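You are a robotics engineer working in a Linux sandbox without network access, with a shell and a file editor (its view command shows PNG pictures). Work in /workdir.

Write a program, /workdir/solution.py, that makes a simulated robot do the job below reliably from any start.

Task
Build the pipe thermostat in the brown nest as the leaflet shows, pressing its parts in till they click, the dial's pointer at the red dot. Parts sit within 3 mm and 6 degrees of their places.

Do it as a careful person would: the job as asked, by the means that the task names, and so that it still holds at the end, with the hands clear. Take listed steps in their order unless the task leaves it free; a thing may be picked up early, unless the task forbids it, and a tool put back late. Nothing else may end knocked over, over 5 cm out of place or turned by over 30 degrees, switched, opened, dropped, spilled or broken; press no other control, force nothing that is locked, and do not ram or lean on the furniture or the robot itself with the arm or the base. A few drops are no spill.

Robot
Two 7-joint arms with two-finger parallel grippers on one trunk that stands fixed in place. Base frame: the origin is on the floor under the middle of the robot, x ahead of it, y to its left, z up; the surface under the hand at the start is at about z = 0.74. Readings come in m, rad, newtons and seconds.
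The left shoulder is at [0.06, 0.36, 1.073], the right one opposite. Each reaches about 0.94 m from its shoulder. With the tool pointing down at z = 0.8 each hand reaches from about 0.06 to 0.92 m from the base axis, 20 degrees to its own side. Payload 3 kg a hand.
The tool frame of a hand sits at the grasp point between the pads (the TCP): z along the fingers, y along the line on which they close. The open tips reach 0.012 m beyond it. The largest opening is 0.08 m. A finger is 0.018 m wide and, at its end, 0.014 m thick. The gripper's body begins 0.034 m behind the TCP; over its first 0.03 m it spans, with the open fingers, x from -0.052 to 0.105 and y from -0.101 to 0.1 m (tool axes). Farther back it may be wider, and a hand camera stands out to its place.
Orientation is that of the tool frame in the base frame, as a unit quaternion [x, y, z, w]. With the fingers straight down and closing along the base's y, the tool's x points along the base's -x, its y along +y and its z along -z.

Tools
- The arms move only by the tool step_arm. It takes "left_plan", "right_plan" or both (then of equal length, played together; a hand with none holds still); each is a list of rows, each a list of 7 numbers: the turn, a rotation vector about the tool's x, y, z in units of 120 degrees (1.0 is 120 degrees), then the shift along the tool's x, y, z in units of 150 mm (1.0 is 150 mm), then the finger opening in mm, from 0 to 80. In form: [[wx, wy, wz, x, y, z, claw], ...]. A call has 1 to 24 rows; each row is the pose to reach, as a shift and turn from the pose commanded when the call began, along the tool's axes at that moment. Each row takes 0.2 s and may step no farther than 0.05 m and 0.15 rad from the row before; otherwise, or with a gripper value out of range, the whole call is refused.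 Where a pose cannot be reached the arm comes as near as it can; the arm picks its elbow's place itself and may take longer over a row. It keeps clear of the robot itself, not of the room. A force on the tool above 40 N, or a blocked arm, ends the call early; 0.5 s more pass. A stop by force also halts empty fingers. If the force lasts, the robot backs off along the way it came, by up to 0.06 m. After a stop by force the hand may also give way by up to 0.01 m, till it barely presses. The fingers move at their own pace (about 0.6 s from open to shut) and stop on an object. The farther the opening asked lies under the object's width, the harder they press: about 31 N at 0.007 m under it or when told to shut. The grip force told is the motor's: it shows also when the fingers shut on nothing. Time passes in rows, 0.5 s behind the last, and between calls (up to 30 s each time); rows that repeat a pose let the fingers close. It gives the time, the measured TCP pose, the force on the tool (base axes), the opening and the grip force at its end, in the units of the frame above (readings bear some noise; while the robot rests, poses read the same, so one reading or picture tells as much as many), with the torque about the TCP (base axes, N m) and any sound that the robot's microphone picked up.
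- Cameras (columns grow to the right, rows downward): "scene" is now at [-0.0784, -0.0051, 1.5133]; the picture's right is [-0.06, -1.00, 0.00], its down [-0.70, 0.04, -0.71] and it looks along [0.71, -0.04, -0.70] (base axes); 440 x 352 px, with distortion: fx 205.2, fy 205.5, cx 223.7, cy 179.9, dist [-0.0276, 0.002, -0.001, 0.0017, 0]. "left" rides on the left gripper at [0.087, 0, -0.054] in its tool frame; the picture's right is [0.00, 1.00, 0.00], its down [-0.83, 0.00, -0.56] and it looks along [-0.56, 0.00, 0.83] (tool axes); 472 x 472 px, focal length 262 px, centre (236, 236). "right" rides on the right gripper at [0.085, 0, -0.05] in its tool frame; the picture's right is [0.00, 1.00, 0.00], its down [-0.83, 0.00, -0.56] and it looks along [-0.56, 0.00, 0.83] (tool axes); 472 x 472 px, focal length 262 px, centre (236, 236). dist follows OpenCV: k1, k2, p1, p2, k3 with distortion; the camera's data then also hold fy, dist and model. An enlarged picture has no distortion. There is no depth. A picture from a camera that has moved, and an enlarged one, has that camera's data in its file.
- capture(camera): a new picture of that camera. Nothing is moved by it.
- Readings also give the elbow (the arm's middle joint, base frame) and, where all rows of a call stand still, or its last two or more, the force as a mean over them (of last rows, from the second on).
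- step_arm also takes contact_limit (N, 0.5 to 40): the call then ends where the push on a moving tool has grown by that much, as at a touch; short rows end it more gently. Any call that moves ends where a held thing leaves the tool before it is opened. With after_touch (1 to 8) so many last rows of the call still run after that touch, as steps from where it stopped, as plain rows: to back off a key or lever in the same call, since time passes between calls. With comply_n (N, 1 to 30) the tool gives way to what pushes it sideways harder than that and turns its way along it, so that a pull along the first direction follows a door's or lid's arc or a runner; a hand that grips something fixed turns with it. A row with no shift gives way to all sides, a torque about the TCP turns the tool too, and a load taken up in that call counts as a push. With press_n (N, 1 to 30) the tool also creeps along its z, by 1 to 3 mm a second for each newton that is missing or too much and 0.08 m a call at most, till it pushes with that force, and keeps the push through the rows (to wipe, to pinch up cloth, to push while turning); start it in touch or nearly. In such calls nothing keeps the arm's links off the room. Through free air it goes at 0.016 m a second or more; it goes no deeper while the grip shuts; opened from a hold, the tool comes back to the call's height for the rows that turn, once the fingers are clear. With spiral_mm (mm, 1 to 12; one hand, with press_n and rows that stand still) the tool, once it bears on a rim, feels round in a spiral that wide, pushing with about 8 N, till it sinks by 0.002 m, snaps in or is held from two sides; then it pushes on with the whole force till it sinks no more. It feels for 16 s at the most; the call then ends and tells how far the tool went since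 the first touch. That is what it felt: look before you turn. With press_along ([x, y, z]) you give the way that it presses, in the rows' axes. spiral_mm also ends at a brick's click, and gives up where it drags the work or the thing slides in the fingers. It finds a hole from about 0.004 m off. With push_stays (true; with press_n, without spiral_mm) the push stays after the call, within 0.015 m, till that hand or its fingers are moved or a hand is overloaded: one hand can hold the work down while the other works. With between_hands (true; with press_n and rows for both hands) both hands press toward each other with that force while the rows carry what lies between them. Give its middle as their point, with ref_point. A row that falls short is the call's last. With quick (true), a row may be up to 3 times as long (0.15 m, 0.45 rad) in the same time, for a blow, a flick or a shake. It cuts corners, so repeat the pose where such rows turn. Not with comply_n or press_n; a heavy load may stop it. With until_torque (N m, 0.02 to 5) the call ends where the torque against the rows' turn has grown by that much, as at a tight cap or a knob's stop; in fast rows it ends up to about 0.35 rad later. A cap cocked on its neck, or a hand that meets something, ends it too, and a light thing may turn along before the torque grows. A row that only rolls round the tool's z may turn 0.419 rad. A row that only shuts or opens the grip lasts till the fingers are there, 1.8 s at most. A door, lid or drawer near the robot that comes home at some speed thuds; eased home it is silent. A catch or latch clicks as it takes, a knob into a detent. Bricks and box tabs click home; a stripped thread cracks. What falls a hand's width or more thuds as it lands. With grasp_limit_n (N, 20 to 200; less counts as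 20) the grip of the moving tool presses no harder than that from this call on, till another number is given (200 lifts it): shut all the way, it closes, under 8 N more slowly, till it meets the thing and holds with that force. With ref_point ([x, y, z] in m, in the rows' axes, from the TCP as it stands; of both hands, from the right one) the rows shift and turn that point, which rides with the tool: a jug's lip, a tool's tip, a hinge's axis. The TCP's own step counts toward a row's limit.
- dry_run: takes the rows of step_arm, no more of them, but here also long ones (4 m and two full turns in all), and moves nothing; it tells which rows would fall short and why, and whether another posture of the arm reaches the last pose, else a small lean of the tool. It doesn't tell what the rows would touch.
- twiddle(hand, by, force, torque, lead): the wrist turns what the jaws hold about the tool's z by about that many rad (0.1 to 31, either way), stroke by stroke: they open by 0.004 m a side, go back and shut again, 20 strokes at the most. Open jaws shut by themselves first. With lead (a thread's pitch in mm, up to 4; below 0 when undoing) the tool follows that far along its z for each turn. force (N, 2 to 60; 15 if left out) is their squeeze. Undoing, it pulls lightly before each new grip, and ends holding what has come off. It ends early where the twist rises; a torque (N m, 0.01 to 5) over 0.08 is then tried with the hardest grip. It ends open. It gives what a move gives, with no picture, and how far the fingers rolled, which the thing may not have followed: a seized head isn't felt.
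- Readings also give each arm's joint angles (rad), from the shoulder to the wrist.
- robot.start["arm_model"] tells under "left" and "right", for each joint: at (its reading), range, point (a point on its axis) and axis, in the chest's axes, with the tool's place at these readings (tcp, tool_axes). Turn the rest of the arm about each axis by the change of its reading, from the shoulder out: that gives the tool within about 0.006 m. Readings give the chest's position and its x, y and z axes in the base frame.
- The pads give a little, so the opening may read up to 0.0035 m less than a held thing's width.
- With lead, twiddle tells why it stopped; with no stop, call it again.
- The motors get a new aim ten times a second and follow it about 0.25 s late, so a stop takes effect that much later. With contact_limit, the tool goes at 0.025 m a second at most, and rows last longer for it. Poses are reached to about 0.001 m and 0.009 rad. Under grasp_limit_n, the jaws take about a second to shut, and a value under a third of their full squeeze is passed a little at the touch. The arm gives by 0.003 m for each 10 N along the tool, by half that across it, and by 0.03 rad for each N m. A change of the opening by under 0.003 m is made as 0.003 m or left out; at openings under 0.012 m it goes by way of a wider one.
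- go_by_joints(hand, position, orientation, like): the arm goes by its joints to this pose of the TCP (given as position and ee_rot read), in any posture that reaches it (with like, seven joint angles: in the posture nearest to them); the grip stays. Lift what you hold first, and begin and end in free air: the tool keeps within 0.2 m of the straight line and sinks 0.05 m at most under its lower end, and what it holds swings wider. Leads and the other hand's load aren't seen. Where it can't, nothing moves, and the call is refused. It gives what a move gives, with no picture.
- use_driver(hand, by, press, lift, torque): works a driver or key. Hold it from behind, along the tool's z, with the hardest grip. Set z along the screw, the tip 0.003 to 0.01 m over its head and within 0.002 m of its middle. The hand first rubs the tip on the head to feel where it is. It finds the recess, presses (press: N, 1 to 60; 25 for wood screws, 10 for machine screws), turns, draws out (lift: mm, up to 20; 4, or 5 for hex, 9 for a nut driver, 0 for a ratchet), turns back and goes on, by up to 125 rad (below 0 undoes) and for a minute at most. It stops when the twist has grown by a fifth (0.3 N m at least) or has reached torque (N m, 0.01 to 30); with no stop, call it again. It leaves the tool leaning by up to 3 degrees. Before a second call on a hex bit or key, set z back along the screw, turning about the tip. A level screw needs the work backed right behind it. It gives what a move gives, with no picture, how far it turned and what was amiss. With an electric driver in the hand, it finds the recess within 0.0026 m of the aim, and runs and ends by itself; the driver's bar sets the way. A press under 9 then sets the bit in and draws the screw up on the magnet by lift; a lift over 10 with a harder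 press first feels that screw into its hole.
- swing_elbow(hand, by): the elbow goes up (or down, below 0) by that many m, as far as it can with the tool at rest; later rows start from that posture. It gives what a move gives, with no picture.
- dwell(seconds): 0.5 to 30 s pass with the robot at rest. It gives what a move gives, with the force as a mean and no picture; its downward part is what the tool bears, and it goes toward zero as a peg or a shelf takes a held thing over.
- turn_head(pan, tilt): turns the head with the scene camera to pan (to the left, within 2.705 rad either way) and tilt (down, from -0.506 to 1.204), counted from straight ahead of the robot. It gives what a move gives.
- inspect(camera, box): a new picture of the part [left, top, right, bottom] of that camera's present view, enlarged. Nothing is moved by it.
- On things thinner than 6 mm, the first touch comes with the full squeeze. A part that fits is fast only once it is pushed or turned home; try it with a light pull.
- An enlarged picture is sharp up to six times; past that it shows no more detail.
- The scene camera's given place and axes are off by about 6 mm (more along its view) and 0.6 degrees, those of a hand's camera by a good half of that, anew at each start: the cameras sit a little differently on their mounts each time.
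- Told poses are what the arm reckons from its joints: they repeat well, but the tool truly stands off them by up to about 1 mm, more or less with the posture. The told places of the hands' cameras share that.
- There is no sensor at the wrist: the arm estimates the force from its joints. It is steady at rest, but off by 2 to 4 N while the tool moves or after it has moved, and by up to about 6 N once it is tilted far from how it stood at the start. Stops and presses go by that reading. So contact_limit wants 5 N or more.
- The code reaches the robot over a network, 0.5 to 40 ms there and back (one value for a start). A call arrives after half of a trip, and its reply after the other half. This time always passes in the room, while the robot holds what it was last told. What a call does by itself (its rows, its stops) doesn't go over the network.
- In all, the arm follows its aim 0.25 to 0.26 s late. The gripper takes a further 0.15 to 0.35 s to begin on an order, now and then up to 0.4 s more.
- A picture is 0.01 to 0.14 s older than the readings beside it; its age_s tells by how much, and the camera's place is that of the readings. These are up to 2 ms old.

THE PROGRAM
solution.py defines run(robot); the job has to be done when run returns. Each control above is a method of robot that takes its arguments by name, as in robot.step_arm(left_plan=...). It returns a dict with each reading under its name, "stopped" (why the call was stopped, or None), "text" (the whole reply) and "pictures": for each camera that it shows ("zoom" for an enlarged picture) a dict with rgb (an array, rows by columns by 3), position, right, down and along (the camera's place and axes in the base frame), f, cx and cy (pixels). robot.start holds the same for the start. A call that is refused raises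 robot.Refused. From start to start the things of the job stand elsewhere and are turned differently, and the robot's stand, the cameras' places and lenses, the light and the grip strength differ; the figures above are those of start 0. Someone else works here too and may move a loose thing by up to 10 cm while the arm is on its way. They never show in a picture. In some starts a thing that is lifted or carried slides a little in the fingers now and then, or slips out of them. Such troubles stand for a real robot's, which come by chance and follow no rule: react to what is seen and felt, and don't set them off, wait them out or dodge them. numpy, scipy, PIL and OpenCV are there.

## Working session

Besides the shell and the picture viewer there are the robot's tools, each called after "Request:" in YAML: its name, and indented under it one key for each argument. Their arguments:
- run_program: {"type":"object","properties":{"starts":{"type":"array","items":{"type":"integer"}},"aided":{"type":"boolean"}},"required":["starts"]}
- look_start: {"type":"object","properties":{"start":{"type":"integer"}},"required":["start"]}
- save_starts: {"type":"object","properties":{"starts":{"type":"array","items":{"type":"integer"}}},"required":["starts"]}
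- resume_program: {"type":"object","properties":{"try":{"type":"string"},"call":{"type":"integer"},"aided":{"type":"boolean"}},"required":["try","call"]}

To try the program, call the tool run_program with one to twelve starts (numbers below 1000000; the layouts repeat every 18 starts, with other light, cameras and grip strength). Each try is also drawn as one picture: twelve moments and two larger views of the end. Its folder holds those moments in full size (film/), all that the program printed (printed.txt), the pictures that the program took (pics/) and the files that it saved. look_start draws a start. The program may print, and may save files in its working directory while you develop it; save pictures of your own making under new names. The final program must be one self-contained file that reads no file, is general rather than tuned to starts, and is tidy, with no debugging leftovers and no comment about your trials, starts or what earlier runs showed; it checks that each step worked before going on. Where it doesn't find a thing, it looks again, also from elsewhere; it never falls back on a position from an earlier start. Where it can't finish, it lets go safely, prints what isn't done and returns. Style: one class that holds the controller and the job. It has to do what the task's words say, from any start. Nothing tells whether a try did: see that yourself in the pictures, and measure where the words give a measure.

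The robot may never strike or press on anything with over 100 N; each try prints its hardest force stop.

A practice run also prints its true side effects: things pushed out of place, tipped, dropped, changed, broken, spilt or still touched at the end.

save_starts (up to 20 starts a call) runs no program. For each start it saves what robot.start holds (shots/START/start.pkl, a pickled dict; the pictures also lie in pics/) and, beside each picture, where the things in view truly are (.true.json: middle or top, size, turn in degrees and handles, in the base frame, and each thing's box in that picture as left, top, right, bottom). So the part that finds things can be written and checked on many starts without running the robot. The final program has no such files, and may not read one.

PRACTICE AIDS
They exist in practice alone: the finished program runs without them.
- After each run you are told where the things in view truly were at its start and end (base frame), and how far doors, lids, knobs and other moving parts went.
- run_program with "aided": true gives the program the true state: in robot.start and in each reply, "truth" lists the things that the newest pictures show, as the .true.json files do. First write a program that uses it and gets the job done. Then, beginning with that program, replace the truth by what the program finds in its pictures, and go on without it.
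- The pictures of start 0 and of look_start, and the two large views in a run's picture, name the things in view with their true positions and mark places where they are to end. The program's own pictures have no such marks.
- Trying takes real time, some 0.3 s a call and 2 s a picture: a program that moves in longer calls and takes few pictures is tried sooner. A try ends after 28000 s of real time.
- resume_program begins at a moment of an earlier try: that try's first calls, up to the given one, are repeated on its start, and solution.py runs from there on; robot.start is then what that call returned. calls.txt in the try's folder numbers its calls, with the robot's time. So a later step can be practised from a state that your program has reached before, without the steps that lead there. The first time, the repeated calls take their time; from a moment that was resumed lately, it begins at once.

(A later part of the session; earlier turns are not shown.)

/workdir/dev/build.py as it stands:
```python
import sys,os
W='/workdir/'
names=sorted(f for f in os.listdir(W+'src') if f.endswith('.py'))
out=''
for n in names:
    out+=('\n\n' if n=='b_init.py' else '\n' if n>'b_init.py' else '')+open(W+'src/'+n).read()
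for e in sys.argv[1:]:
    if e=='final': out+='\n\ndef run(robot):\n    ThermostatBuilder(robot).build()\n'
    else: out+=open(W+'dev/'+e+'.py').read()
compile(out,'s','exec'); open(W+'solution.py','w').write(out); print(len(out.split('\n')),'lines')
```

```bash
cd /workdir && python dev/build.py final && sed -n 1,560p solution.py
```

```text
1643 lines
"""Builds the pipe thermostat in its nest.

Every part is known by its shape.  The hand cameras fit these shapes to what they see, a planner
picks grips that the arms can reach, and each part is pressed home and checked before the next.
Lengths are in metres, except in the shapes and grips, which are given in millimetres.
"""
from itertools import product
from types import SimpleNamespace as Record

import cv2
import numpy as np
from scipy.spatial.transform import Rotation

MM = 0.001
DEG = np.pi / 180
X, Y, Z = np.eye(3)
HANDS = ("left", "right")
SIDES = (-1, 1)
TABLE_Z = 0.74
MAP_CORNER, MAP_SIZE = np.array([0.2, -0.8]), (1100, 1600)  # the map of the bench has cells of 1 mm
UNSEEN, BEHIND, CLUTTER, BARE = range(4)  # what the pictures tell of a cell
COLOURS = {"table": (110, 150, 130), "black": (42, 43, 47), "white": (195, 198, 192), "brown": (88, 62, 50),
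           "nest": (140, 88, 62), "orange": (200, 112, 52), "brass": (150, 132, 50), "red": (180, 60, 60),
           "steel": (135, 145, 148)}


# ---------------------------------------------------------------------------------- poses

def pose(shift=(0, 0, 0), turn=(0, 0, 0)):
    """The 4 x 4 pose with this shift and this rotation vector or matrix."""
    result = np.eye(4)
    turn = np.array(turn, float)
    result[:3, :3] = turn if turn.ndim == 2 else Rotation.from_rotvec(turn).as_matrix()
    result[:3, 3] = shift
    return result


def inverse(t):
    return pose(-t[:3, :3].T @ t[:3, 3], t[:3, :3].T)


def moved(t, points):
    return np.asarray(points) @ t[:3, :3].T + t[:3, 3]


def carried(poses, points):
    """The points as each of many poses carries them."""
    return points @ poses[:, :3, :3].transpose(0, 2, 1) + poses[:, None, :3, 3]


def raised(t, height):
    return pose(Z * height) @ t


def backed(tool, distance):
    """The tool's pose drawn back upward, along the faces of its pads."""
    return pose(unit(Z - tool[:3, 1] * tool[2, 1]) * distance) @ tool


def twist(t):
    """Shift and rotation vector of a pose, as six numbers."""
    return np.r_[t[:3, 3], Rotation.from_matrix(t[:3, :3]).as_rotvec()]


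def close(first, second, distance, angle):
    apart = twist(inverse(first) @ second)
    return np.linalg.norm(apart[:3]) < distance and np.linalg.norm(apart[3:]) < angle


def unit(vectors):
    return vectors / (np.linalg.norm(vectors, axis=-1, keepdims=True) + 1e-12)


# --------------------------------------------------------------------------------- shapes

def loft(rings, colour, rounding=0.0):
    """A convex body through rings of corners: its corners, face planes and edges."""
    rings = np.array(rings, float) * MM
    count, size = rings.shape[:2]
    corners = rings.reshape(-1, 3)
    index = np.arange(count * size).reshape(count, size)
    faces = [index[0], index[-1]] + [index[[k, k, k + 1, k + 1], [i, (i + 1) % size, (i + 1) % size, i]]
                                     for k in range(count - 1) for i in range(size)]
    planes, sides = [], {}
    for face in faces:
        ring = corners[face] - corners[face].mean(0)
        normal = np.cross(ring, np.roll(ring, -1, 0)).sum(0)
        normal /= np.linalg.norm(normal) * np.sign(normal @ (corners[face].mean(0) - corners.mean(0)))
        planes.append(np.r_[normal, -normal @ corners[face].mean(0)])
        for a, b in zip(face, np.roll(face, -1)):
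            sides.setdefault((min(a, b), max(a, b)), []).append(normal)
    edges = [(corners[a], corners[b], *normals) for (a, b), normals in sides.items()]
    return Record(corners=corners, planes=np.array(planes), edges=edges, colour=colour, under=None,
                  rounding=rounding * MM)


def decal(outline, normal, colour, under):
    """A flat patch of one colour on a face of another."""
    corners = np.array(outline, float) * MM
    edges = [(a, b, normal, unit(np.cross(b - a, normal)) * np.sign(np.cross(b - a, normal) @ (a - corners.mean(0))))
             for a, b in zip(corners, np.roll(corners, -1, 0))]
    return Record(corners=corners, planes=None, edges=edges, colour=colour, under=under, rounding=0.0)


def screen(body):
    """A body that hides things, but whose own edges are not looked for."""
    body.edges = []
    return body


def rectangle(a0, a1, b0, b1, level, axis=2, radius=0.0):
    """Outline across an axis; a and b are the other two axes in their order."""
    outline = np.array([(a1, b1), (a0, b1), (a0, b0), (a1, b0)], float)
    if radius:
        angles = (np.arange(4)[:, None] + np.linspace(0, 1, 4)) * np.pi / 2
        centres = outline - radius * np.sign(outline - outline.mean(0))
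        outline = (centres[:, None] + radius * np.stack([np.cos(angles), np.sin(angles)], -1)).reshape(-1, 2)
    return np.insert(outline, axis, level, axis=1)


def circle(a, b, radius, level, axis=2, sides=24):
    angles = np.arange(sides) * 2 * np.pi / sides
    return np.insert(np.c_[a + radius * np.cos(angles), b + radius * np.sin(angles)], axis, level, axis=1)


def box(x0, x1, y0, y1, z0, z1, colour, rounding=0.0, radius=0.0):
    return loft([rectangle(x0, x1, y0, y1, z, 2, radius) for z in (z0, z1)], colour, rounding)


def lathe(profile, colour, a=0.0, b=0.0, axis=2):
    return loft([circle(a, b, radius, level, axis) for radius, level in profile], colour)


def rail(axis, start, end, profile, colour):
    """A bar along x or y with a cross-section of (sideways, height) corners."""
    return loft([np.insert(np.array(profile, float), axis, level, axis=1) for level in (start, end)], colour)


def fence(x, half_x, half_y, thick, z0, z1, bevel, colour, gap=0.0, outward=False):
    """Four bevelled walls round a pocket; the wall at +x may have a gap."""
    def section(inner, side):
        inside, outside = inner, inner + side * thick
        if outward:
            inside, outside, side = outside, inside, -side
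        return [(inside, z0), (outside, z0), (outside, z1), (inside + side * bevel, z1), (inside, z1 - bevel)]

    wide = half_y + thick
    ends = [(-wide, -gap), (gap, wide)] if gap else [(-wide, wide)]
    return ([rail(0, x - half_x, x + half_x, section(side * half_y, side), colour) for side in SIDES]
            + [rail(1, -wide, wide, section(x - half_x, -1), colour)]
            + [rail(1, a, b, section(x + half_x, 1), colour) for a, b in ends])


def depth_in(body, points):
    """How deep each point lies in a convex body; below zero outside it."""
    return -(points @ body.planes[:, :3].T + body.planes[:, 3]).max(-1)


def shape(pieces, spacing, backdrop="table"):
    """Joins bodies and decals into one shape with sample points along the edges that lie bare."""
    names = list(COLOURS)
    bodies = [piece for piece in pieces if piece.planes is not None]
    table = []
    for piece in pieces:
        rows = []
        for a, b, first, second in piece.edges:
            count = max(1, int(np.linalg.norm(b - a) / (spacing * MM) + 0.41))
            tail = [*unit(b - a), *first, *second, piece.rounding, names.index(piece.colour),
                    names.index(piece.under) if piece.under else -1]
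            rows += [[*(a + (b - a) * (k + 0.5) / count), *tail] for k in range(count)]
        rows = np.reshape(rows, (-1, 15))
        for body in bodies:
            if piece.under is None and body is not piece and body.colour == piece.colour:
                for out, back in ((slice(6, 9), slice(9, 12)), (slice(9, 12), slice(6, 9))):
                    aside = unit(rows[:, back] - rows[:, out] * (rows[:, out] * rows[:, back]).sum(1, keepdims=True))
                    rows = rows[depth_in(body, rows[:, :3] + 0.02 * MM * (rows[:, out] - 4 * aside)) < 0]
        table.append(rows)
    rows = np.vstack(table)
    corners = np.vstack([body.corners for body in bodies])
    volumes = [np.ptp(body.corners, 0).prod() for body in bodies]
    centre = np.average([body.corners.mean(0) for body in bodies], 0, volumes)
    return Record(points=rows[:, :3], along=rows[:, 3:6], first=rows[:, 6:9], second=rows[:, 9:12],
                  rounding=rows[:, 12], colour=rows[:, 13].astype(int), under=rows[:, 14].astype(int),
                  bodies=bodies, planes=np.vstack([body.planes for body in bodies]),
                  starts=np.cumsum([0] + [len(body.planes) for body in bodies[:-1]]),
                  body_colours=np.array([names.index(body.colour) for body in bodies]),
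                  backdrop=names.index(backdrop), corners=corners, low=corners.min(0), high=corners.max(0),
                  middle=(corners.min(0) + corners.max(0)) / 2, centre=centre,
                  radius=np.linalg.norm(np.ptp(corners, axis=0)) / 2)


def cast(things, eye, targets):
    """Distance from the eye to the first body on the ray through each target, and that body's colour."""
    rays = unit(targets - eye)
    depth, colour = np.full(len(rays), np.inf), np.zeros(len(rays), int)
    for form, place in things:
        near = np.flatnonzero(np.linalg.norm(np.cross(rays, moved(place, form.middle) - eye), axis=1) < form.radius)
        offset = (moved(inverse(place), eye) @ form.planes[:, :3].T + form.planes[:, 3])[None]
        slope = rays[near] @ place[:3, :3] @ form.planes[:, :3].T
        slope[np.abs(slope) < 1e-9] = 1e-9
        crossing = -offset / slope
        enter = np.maximum.reduceat(np.where(slope < 0, crossing, -np.inf), form.starts, axis=1)
        leave = np.minimum.reduceat(np.where(slope > 0, crossing, np.inf), form.starts, axis=1)
        enter[(enter > leave) | (enter < 0)] = np.inf
        nearer = enter.min(1) < depth[near]
        depth[near[nearer]], colour[near[nearer]] = enter.min(1)[nearer], form.body_colours[enter.argmin(1)][nearer]
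    return depth, colour


def project(view, points):
    local = moved(inverse(view.pose), points)
    return view.centre + view.f * local[..., :2] / np.maximum(local[..., 2:], 1e-3)


def on_level(view, pixels, z):
    """Where the rays through these pixels meet the level z."""
    rays = np.insert((np.asarray(pixels, float) - view.centre) / view.f, 2, 1.0, axis=-1) @ view.pose[:3, :3].T
    return view.pose[:3, 3] + rays * (z - view.pose[2, 3]) / np.minimum(rays[..., 2:], -1e-3)


def silhouette(things, view, margin=0):
    """The pixels that these things cover in a view."""
    mask = np.zeros(view.rgb.shape[:2], np.uint8)
    for form, place in things:
        for body in form.bodies:
            pixels = np.clip(project(view, moved(place, body.corners)), -2e4, 2e4)
            cv2.fillConvexPoly(mask, cv2.convexHull(np.round(pixels).astype(np.int32)), 1)
    return widened(mask, margin) > 0


def widened(image, radius):
    return cv2.dilate(image, cv2.getStructuringElement(cv2.MORPH_ELLIPSE, (2 * int(radius) + 1,) * 2))


def map_grid():
    return np.moveaxis(np.mgrid[:MAP_SIZE[0], :MAP_SIZE[1]], 0, -1) * MM + MAP_CORNER


def cells(points):
    """The cells of the bench's map that these points lie over."""
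    index = np.clip(((points[..., :2] - MAP_CORNER) / MM + 0.5).astype(np.int32), 0, np.array(MAP_SIZE) - 1)
    return index[..., 0], index[..., 1]


def resting(form, turn, where, yaw):
    """The pose of a shape that lies on the bench, turned so, with its middle over a point."""
    place = pose(turn=Z * yaw) @ pose(turn=turn)
    middle = moved(place, form.middle)
    return pose([where[0] - middle[0], where[1] - middle[1], TABLE_Z - moved(place, form.corners)[:, 2].min()]) @ place


def tumbles(form, where):
    """Poses of a shape with its centre at a point, turned every way in steps of some 15 degrees."""
    angles = [(yaw * DEG, np.arccos(1 - (k + 0.5) / 70), 2.4 * k) for k in range(140) for yaw in range(0, 360, 15)]
    return [pose(where, turn) @ pose(-form.centre) for turn in Rotation.from_euler("ZYZ", angles).as_matrix()]


def lattice(*counts):
    """All points with whole coordinates of up to these counts either way."""
    return np.moveaxis(np.mgrid[tuple(slice(-count, count + 1) for count in counts)], 0, -1).reshape(-1, len(counts))


def patches(mask):
    """The connected patches of a mask that are more than specks, the largest first."""
    _, labels, stats, _ = cv2.connectedComponentsWithStats(
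        cv2.morphologyEx(mask.astype(np.uint8), cv2.MORPH_OPEN, np.ones((3, 3))))
    return [labels == k for k in 1 + np.argsort(-stats[1:, 4]) if stats[k, 4] >= 25]


def extent(points):
    """The middle of some points, and how far they spread from it."""
    where = (points.min(0) + points.max(0)) / 2
    return where, np.linalg.norm(points - where, axis=1).max()


def sampled(view, points):
    """The colours that a view shows at a table of points."""
    return cv2.remap(view.rgb, project(view, points).astype(np.float32), None, cv2.INTER_LINEAR,
                     borderMode=cv2.BORDER_REPLICATE)


def tones(rgb):
    """Brightness, redness and yellowness on a log scale, so that steps do not depend on the light."""
    r, g, b = np.moveaxis(np.log(np.asarray(rgb, np.float32) + 18), -1, 0)
    return np.stack([(r + g + b) / 3, 2.5 * (r - g), 1.2 * (g - b)], -1)


def shades(tone):
    """Sorts tones, taken relative to the table's, into table (0), dark (1), light (2) and brown (3)."""
    return np.select([tone[..., 1] < 0.25, tone[..., 1] > 0.9, tone[..., 0] > 0], [0, 3, 2], 1)


TONES = tones(list(COLOURS.values()))
TONE_SPREAD = np.array([0.45, 0.25, 0.2])


# ------------------------------------------------------------------------------ the things

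def nest_shape():
    screws = [decal(circle(81 * a, 45 * b, 3.95, 10.4, sides=12), Z, "steel", "nest") for a in SIDES for b in SIDES]
    return shape([box(-87.7, 87.7, -51.8, 51.8, 0, 10, "nest", 0.8), *screws,
                  *fence(0, 56.4, 26.4, 6.1, 10, 16, 2, "nest", 11)], 2.0)


def leaflet_shape():
    return shape([box(0, 5, -210, 210, z, z + 9.9, "white") for z in np.arange(30) * 9.9], 6.0)


def base_shape():
    def flank(z):
        return np.vstack([rectangle(-56, 56, -26, 26, z, 2, 3.8)[:8], [(-56, 19.7, z), (56, 19.7, z)]])

    return shape([box(-56, 56, -26, 26, 0, 4, "black", radius=3.8), box(55, 66, -10, 10, 0, 9, "black", 0.8),
                  *[loft([flank(z) * (1, side, 1) for z in (4, 9)], "black") for side in SIDES],
                  *[box(49.7 * side, 56 * side, -19.7, 19.7, 4, 9, "black") for side in SIDES],
                  *fence(0, 49.7, 19.7, 3, 9, 16, 1.2, "black", 7.2, outward=True),
                  *fence(-26, 20.3, 14.3, 2.8, 4, 10, 1.5, "black", 4.4),
                  *fence(32, 9.3, 15.3, 2.8, 4, 10, 1.5, "black"),
                  lathe([(8.9, 4), (8.9, 12)], "black", 10),
                  decal(rectangle(-42.1, -9.9, -10.1, 10.1, 4.1), Z, "orange", "black")], 1.5)


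def switch_shape():
    tabs = [decal(rectangle(4.7 * side, 11 * side, 11, 19, 20.2, 0), X, "brass", "brown") for side in SIDES]
    return shape([box(-20, 20, -14, 14, 0, 22, "brown", 1), box(19, 24, -3.9, 3.9, 0, 8, "brown", 0.5), *tabs,
                  box(-18, 18, 7, 12.6, 22, 23, "steel"), box(3, 18, -12.6, -7, 22, 23, "orange"),
                  lathe([(6, 22), (6, 25.1), (5.1, 26)], "brass"),
                  lathe([(2.8, 26), (2.8, 41), (1.9, 42)], "brass")], 0.8)


def terminal_shape():
    marks = []
    for side in SIDES:
        for y in (-10, 0, 10):
            marks += [decal(rectangle(y - 2.65, y + 2.65, 9.7, 15, 9.05 * side, 0), side * X, "black", "white"),
                      decal(circle(4.6 * side, y, 2.8, 22.3, sides=12), Z, "brass", "white")]
    return shape([box(-9, 9, -15, 15, 0, 22, "white", 0.8), *marks], 0.8)


def pilot_shape():
    return shape([lathe([(4.95, 0), (6.05, 1.1), (6.05, 28)], "white"),
                  lathe([(6.05, 28), (6.05, 34.15), (3.9, 36.6)], "orange")], 0.8)


def grommet_shape():
    return shape([*[box(2 * side, 5.2 * side, -10, 10, 0, 18.8, "black", 1) for side in SIDES],
                  box(-2, 2, -6.7, 6.7, 0, 17.7, "black"), lathe([(7.85, 5.2), (5.3, 14)], "black", 0, 8.4, 0)], 0.7)


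def cover_shape():
    return shape([box(-56, 56, -26, 26, 0, 28, "white", radius=3.8),
                  decal(circle(-26, 0, 4.9, 28), Z, "black", "white"),
                  decal(circle(10, 0, 6.9, 28), Z, "black", "white"),
                  decal(circle(-26, 21, 2.4, 28, sides=12), Z, "red", "white")], 1.5)


def dial_shape():
    return shape([lathe([(15.75, 0), (15.75, 14.05), (14.8, 15.25)], "black"),
                  decal(rectangle(-1.26, 1.26, 1.9, 14.65, 15.35), Z, "white", "black")], 0.7)


def finger_shape(opening):
    """The two grooved pads and the fingers behind them, in the tool's frame."""
    tip = [(4.43 + 4.35 * np.cos(a), 7.37 + 4.35 * np.sin(a)) for a in np.linspace(0, np.pi / 2, 4)]
    outline = [(8.78, -5.8), *tip, *[(-x, z) for x, z in tip[::-1]], (-8.78, -5.8)]

    def ring(corners, y, mirror=1):
        return np.insert(np.array(corners) * (mirror, 1), 1, side * (opening / MM / 2 + y), axis=1)

    def quarters(groove):
        return ([(8.78, 3 + groove), *tip, (groove, 11.72), (groove, 3 + groove)],
                [(8.78, 3 - groove), (8.78, -5.8), (groove, -5.8), (groove, 3 - groove)])

    def band(z, inner, outer, half):
        return rectangle(-half, half, side * (opening / MM / 2 + inner), side * (opening / MM / 2 + outer), z)

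    pieces = []
    for side in SIDES:
        pieces += [loft([ring(face, 0, mirror), ring(foot, 1.54, mirror)], "black")
                   for face, foot in zip(quarters(2.2), quarters(0)) for mirror in SIDES]
        pieces += [loft([ring(outline, 1.54), ring(outline, 9.5)], "black"),
                   screen(loft([ring(outline, 9.5), ring(outline, 14.3)], "steel")),
                   screen(loft([band(-5.8, 8.5, 16, 8.8), band(-24, 17, 28, 10.5)], "black")),
                   screen(loft([band(-24, 8, 28, 10.5), band(-36, 0, 28, 10.5)], "steel"))]
    return shape(pieces, 0.7, backdrop="steel")


def hand_points(width, gap):
    """Points over the hand that opens by a gap on each side of a width: fine on the fingers, coarse on its body."""
    def block(xs, ys, zs):
        return np.stack(np.meshgrid(xs, ys, zs), -1).reshape(-1, 3)

    tip = [(8.8, z) for z in (-6, -3, 0, 3, 6)] + [(8.6, 8.8), (7.5, 10.6), (5.5, 11.8), (3, 12), (1, 12)]
    finger = [(x * side, y, z) for x, z in tip for side in SIDES for y in np.linspace(0.8, 14.3 + gap, 7)]
    for z, inner, outer in ((-9, 9, 18), (-13, 11, 21), (-18, 13, 24), (-24, 8, 28), (-30, 2, 28)):
        finger += list(block((-10.5, -3.5, 3.5, 10.5), np.linspace(inner, outer + gap, 4), z))
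    finger = np.array(finger) + Y * width / 2
    across = np.linspace(-102, 102, 21)
    camera = [(94, -48.6), (86, -54), (78, -59), (102, -61), (111, -74), (95, -90), (64, -66), (50, -66), (38, -66)]
    body = [block((-22, -11, 0, 11, 22), across, -34), block((-29, 29), across, (-50, -70, -95)),
            block((-14, 0, 14), (-102, 102), (-50, -70, -95)),
            block((-52, -42, -32), (-18, -6, 6, 18), (-45, -60, -90)),
            *[block(x, (-21, -10, 0, 10, 21), z) for x, z in camera]]
    return Record(fine=np.vstack([finger, finger * (1, -1, 1)]) * MM, coarse=np.vstack(body) * MM)


def grips_of(form, holds, gap):
    """All tool poses on a part for its holds: closing axis, width, middle, how far back the pads may sit, a cost."""
    angles = (np.arange(4)[:, None] * 90 + [-35, -30, -25, -20, -10, 0, 10, 20, 25, 30, 35, 45]).ravel() * DEG
    groups = []
    for axis, width, middle, backs, *extra in holds:
        points, poses, costs = hand_points(width, gap), [], []
        own = np.vstack([points.fine, points.fine + Z * 1.2 * MM, points.coarse])
        start = unit(np.cross(axis, Z if abs(axis[2]) < 0.5 else X))
        for angle in angles:
            way = Rotation.from_rotvec(axis * angle).apply(start)
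            for side in SIDES:
                for back in backs:
                    poses.append(pose((np.array(middle) - way * (back + 3)) * MM,
                                      np.c_[np.cross(side * axis, way), side * axis, way]))
                    costs.append(0.03 * back + sum(extra))
        poses = np.array(poses)
        cloud = carried(poses, own)
        free = np.all([depth_in(body, cloud).max(1) < -0.3 * MM for body in form.bodies], axis=0)
        groups.append(Record(width=width * MM, opening=(width + 2 * gap) * MM, points=points, poses=poses[free],
                             costs=np.array(costs)[free]))
    return groups


def pinches(form, up, axis):
    """Holds along a level axis on a shape that lies any way: at its middle and, if it is long, near its ends."""
    frame = np.c_[axis, np.cross(axis, up), up]
    along, sideways, heights = (form.points @ frame).T
    width, overhang = np.ptp(along), min(np.ptp(sideways) / 2 - 0.005, 0.03)
    holds = []
    for shift in (0, -overhang, overhang) if overhang > 0.7 * min(width, 0.04) else (0,):
        station = sideways.min() + np.ptp(sideways) / 2 + shift
        near = np.abs(sideways - station) < 0.009
        touched = [heights[near & (side * along > (side * along[near]).max() - 1.5 * MM)] for side in SIDES]
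        height = min(max(levels.mean() - 0.003, levels.max() - 0.01) for levels in touched)
        middle = frame @ [along.min() + width / 2, station, height]
        holds.append((axis, width / MM, middle / MM, range(1, 10, 2), 20 * width + 10 * abs(shift)))
    return holds


def thing(name, form, ups, seat=(0, 0, 0), holds=(), symmetry=1, gap=3, leanings=()):
    """A thing of the job; ups are its own axes that point up when it lies flat, leanings when it lies aslant."""
    turns = [Rotation.align_vectors([Z], [unit(np.array(up))])[0].as_matrix() for up in (*ups, *leanings)]
    return Record(name=name, form=form, seat=pose(np.array(seat) * MM), grips=grips_of(form, holds, gap),
                  rests=turns[:len(ups)], falls=turns,
                  alike=np.array([pose(turn=Z * 2 * np.pi * k / symmetry) for k in range(symmetry)]),
                  place=None, near=None, support=0.0, clicked=False, presses=0, home=False)


def part_list():
    """The parts in the leaflet's order, with their seats in the nest's frame."""
    spokes = [np.array([np.cos(a), np.sin(a), 0]) for a in np.arange(12) * 15 * DEG]
    near, deep = range(0, 7, 2), range(2, 13, 2)
    return [
        thing("base shell", base_shape(), [Z], (0, 0, 10), [(Y, 45.4, (0, 0, 18.2), (1.6, 2.3, 3, 3.7))], gap=6),
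        thing("switch", switch_shape(), [Y, Z, -Y, X], (-26, 0, 14),
              [(Y, 28, (0, 0, 12), deep), (X, 40, (0, 0, 14), deep), (X, 44, (2, 0, 6), near, 0.2),
               (Z, 22, (-15.8, 0, 11), near, 0.2), (X, 40, (0, 0, 19.5), (4, 6), 0.8)]),
        thing("terminal block", terminal_shape(), [X, Z, Y, -Z], (32, 0, 14),
              [(Y, 30, (0, 0, 11), deep), (X, 18, (0, 0, 11), range(2, 15, 2)), (Z, 22, (0, 0, 11), deep)], 2),
        thing("pilot light", pilot_shape(), [X, Z], (10, 0, 14),
              [(Y, 12, (0, 0, 22), deep), (Z, 36.6, (0, 0, 18.3), (4, 5, 6, 7))], 24),
        thing("grommet", grommet_shape(), [Z, X, Y, -Y, -Z], (51.2, 0, 19),
              [(Y, 20, (0, 0, 9.4), deep), (X, 19.2, (4.4, 0, 8.4), near), (Z, 18.8, (0, 0, 9.4), near)],
              leanings=[(-0.52, 0, -0.86), (-0.48, 0.88, 0), (-0.48, -0.88, 0), (-0.34, 0, 0.94), -X]),
        thing("cover", cover_shape(), [Z], (0, 0, 19), [(Y, 52, (0, 0, 16), deep)]),
        thing("dial", dial_shape(), [Z], (-26, 0, 47.5), [(axis, 31.4, (0, 0, 8), (2, 4, 6)) for axis in spokes])]


STRETCHED = 0.5  # the elbow's angle at the arm's longest reach
OUTLOOKS = [("right", 0.69, 0.0, 1.03, 0), ("right", 0.69, -0.3, 1.03, 0), ("left", 0.69, 0.3, 1.03, 0),
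            ("left", 0.74, 0.14, 1.04, 0), ("right", 0.74, -0.16, 1.04, 0), ("right", 0.66, -0.42, 1.0, -30),
            ("left", 0.62, 0.0, 0.94, 0), ("left", 0.66, 0.34, 0.98, 20)]
WAYS = [(0, 0), (0.03, 0), (0.03, 0.04), (0.06, 0.08), (0.1, 0.14), (0.16, 0.22)]  # how far up and back a hand may go
OPEN_AIR = np.array([0.5, 0.0])
WALL_FROM_NEST = 0.555
FARTHEST = 0.97  # no hand reaches a part farther ahead
HOVER, LOW, ENTRY = 0.05, 0.021, 0.011
TAKING, LEAVING, CARRYING, SEATING, TIPPING = (Record(care=care, lean=lean, tilt=tilt * DEG) for care, lean, tilt in (
    (0.3, 0.6, 62), (0.3, 0.1, 62), (1.0, 0.1, 62), (3.0, 0.1, 62), (0.1, 0.1, 100)))
LYING = (0.005, 0.005, 0.001, 0.004, 0.004, 0.2)
HELD = (0.002, 0.0005, 0.001, 0.01, 0.08, 0.015)
SLID = (0.005, 0.0005, 0.005, 0.02, 0.25, 0.03)
FIXED = (0.002, 0.002, 0.001, 0.004, 0.004, 0.02)
NESTED = (0.0004, 0.0004, 0.0001, 0.001, 0.001, 0.004)
SEATED = (0.001, 0.001, 0.001, 0.02, 0.02, 0.1)
SPUN = (0.0003, 0.0003, 0.0003, 0.002, 0.002, 0.3)
SLIDES = [(0.88, 0.06, (-4, 0, 4), (-1, 4), (-12, 0, 12)),
          (0.6, 0.3, range(-15, 16, 5), range(-5, 21, 5), range(-60, 61, 15))]
OVERTURNED = pose(Z * 18.8 * MM, X * np.pi)  # the grommet looks much the same upside down
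FALLEN = (0.01, 0.01, 0.01, 0.3, 0.3, 0.3)


def upright(yaw=0.0, tilt=0.0):
    """A tool pointing down; at yaw 0 its camera is on the robot's side, and a tilt raises the camera."""
    return pose(turn=Z * yaw) @ pose(turn=Y * (np.pi + tilt))


def headroom(form, place, tool):
    """How far a tool has to rise for its fingers to be well clear of a part."""
    return max(HOVER, moved(place, form.corners)[:, 2].max() - tool[2, 3] + 0.03)


class ThermostatBuilder:
    def __init__(self, robot):
        self.robot = robot
        self.state = dict(robot.start)
        self.aim = {hand: self.tool(hand) for hand in HANDS}
        self.opening = {hand: 0.08 for hand in HANDS}
        self.shoulder = {hand: np.array(robot.start["arm_model"][hand]["point"][0][:2]) for hand in HANDS}
        self.lens = {}
        for hand in HANDS:
            picture = robot.start["pictures"][hand]
            axes = Rotation.from_matrix(np.c_[picture["right"], picture["down"], picture["along"]]).as_matrix()
            self.lens[hand] = Record(on_tool=inverse(self.tool(hand)) @ pose(picture["position"], axes), f=picture["f"],
                                     centre=np.array([picture["cx"], picture["cy"]]) - 0.5, size=len(picture["rgb"]),
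                                     tint=np.zeros(3))

        self.nest = thing("nest", nest_shape(), [Z])
        self.leaflet = thing("leaflet", leaflet_shape(), [np.array([-np.sin(27 * DEG), 0, np.cos(27 * DEG)])])
        self.parts = part_list()
        self.base, *_, self.grommet, self.cover, self.dial = self.parts
        self.frame = None  # the pose of what is being built; it has a little play in the nest
        self.front = None
        self.ground = np.full(MAP_SIZE, UNSEEN, np.uint8)
        self.clutter_height = 0.03
        self.strays = []  # patches on the bench that are no known thing
        self.load = None
        self.clicked = False
        self.chart()

    # ------------------------------------------------------------------------ fitting shapes

    @staticmethod
    def edge_points(form, place, eye, chosen):
        """The chosen edge samples in the room, moved onto the rounded surface, and their outward direction."""
        own_eye = moved(inverse(place), eye)
        points, first, second = form.points[chosen], form.first[chosen], form.second[chosen]
        sight = unit(own_eye - points)
        flat = form.under[chosen] >= 0
        rim = ~flat & ((sight * first).sum(1) * (sight * second).sum(1) < 0)
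        across = unit(np.cross(form.along[chosen], sight))
        across *= np.sign((across * np.where(flat[:, None], second, first + second)).sum(1, keepdims=True))
        surface = np.where(rim[:, None], across, unit(first + second))
        points = points + form.rounding[chosen, None] * (surface - first - second)
        return moved(place, points), across @ place[:3, :3].T

    def visible_edges(self, form, place, view, others=()):
        """Edge samples that the view shows, each with the step of tone that is expected across it."""
        eye = view.pose[:3, 3]
        sight = unit(moved(inverse(place), eye) - form.points)
        first, second = (sight * form.first).sum(1), (sight * form.second).sum(1)
        flat = form.under >= 0
        rim = ~flat & (first * second < 0)
        crease = ~flat & (np.minimum(first, second) > 0.05) & ((form.first * form.second).sum(1) < 0.8)
```

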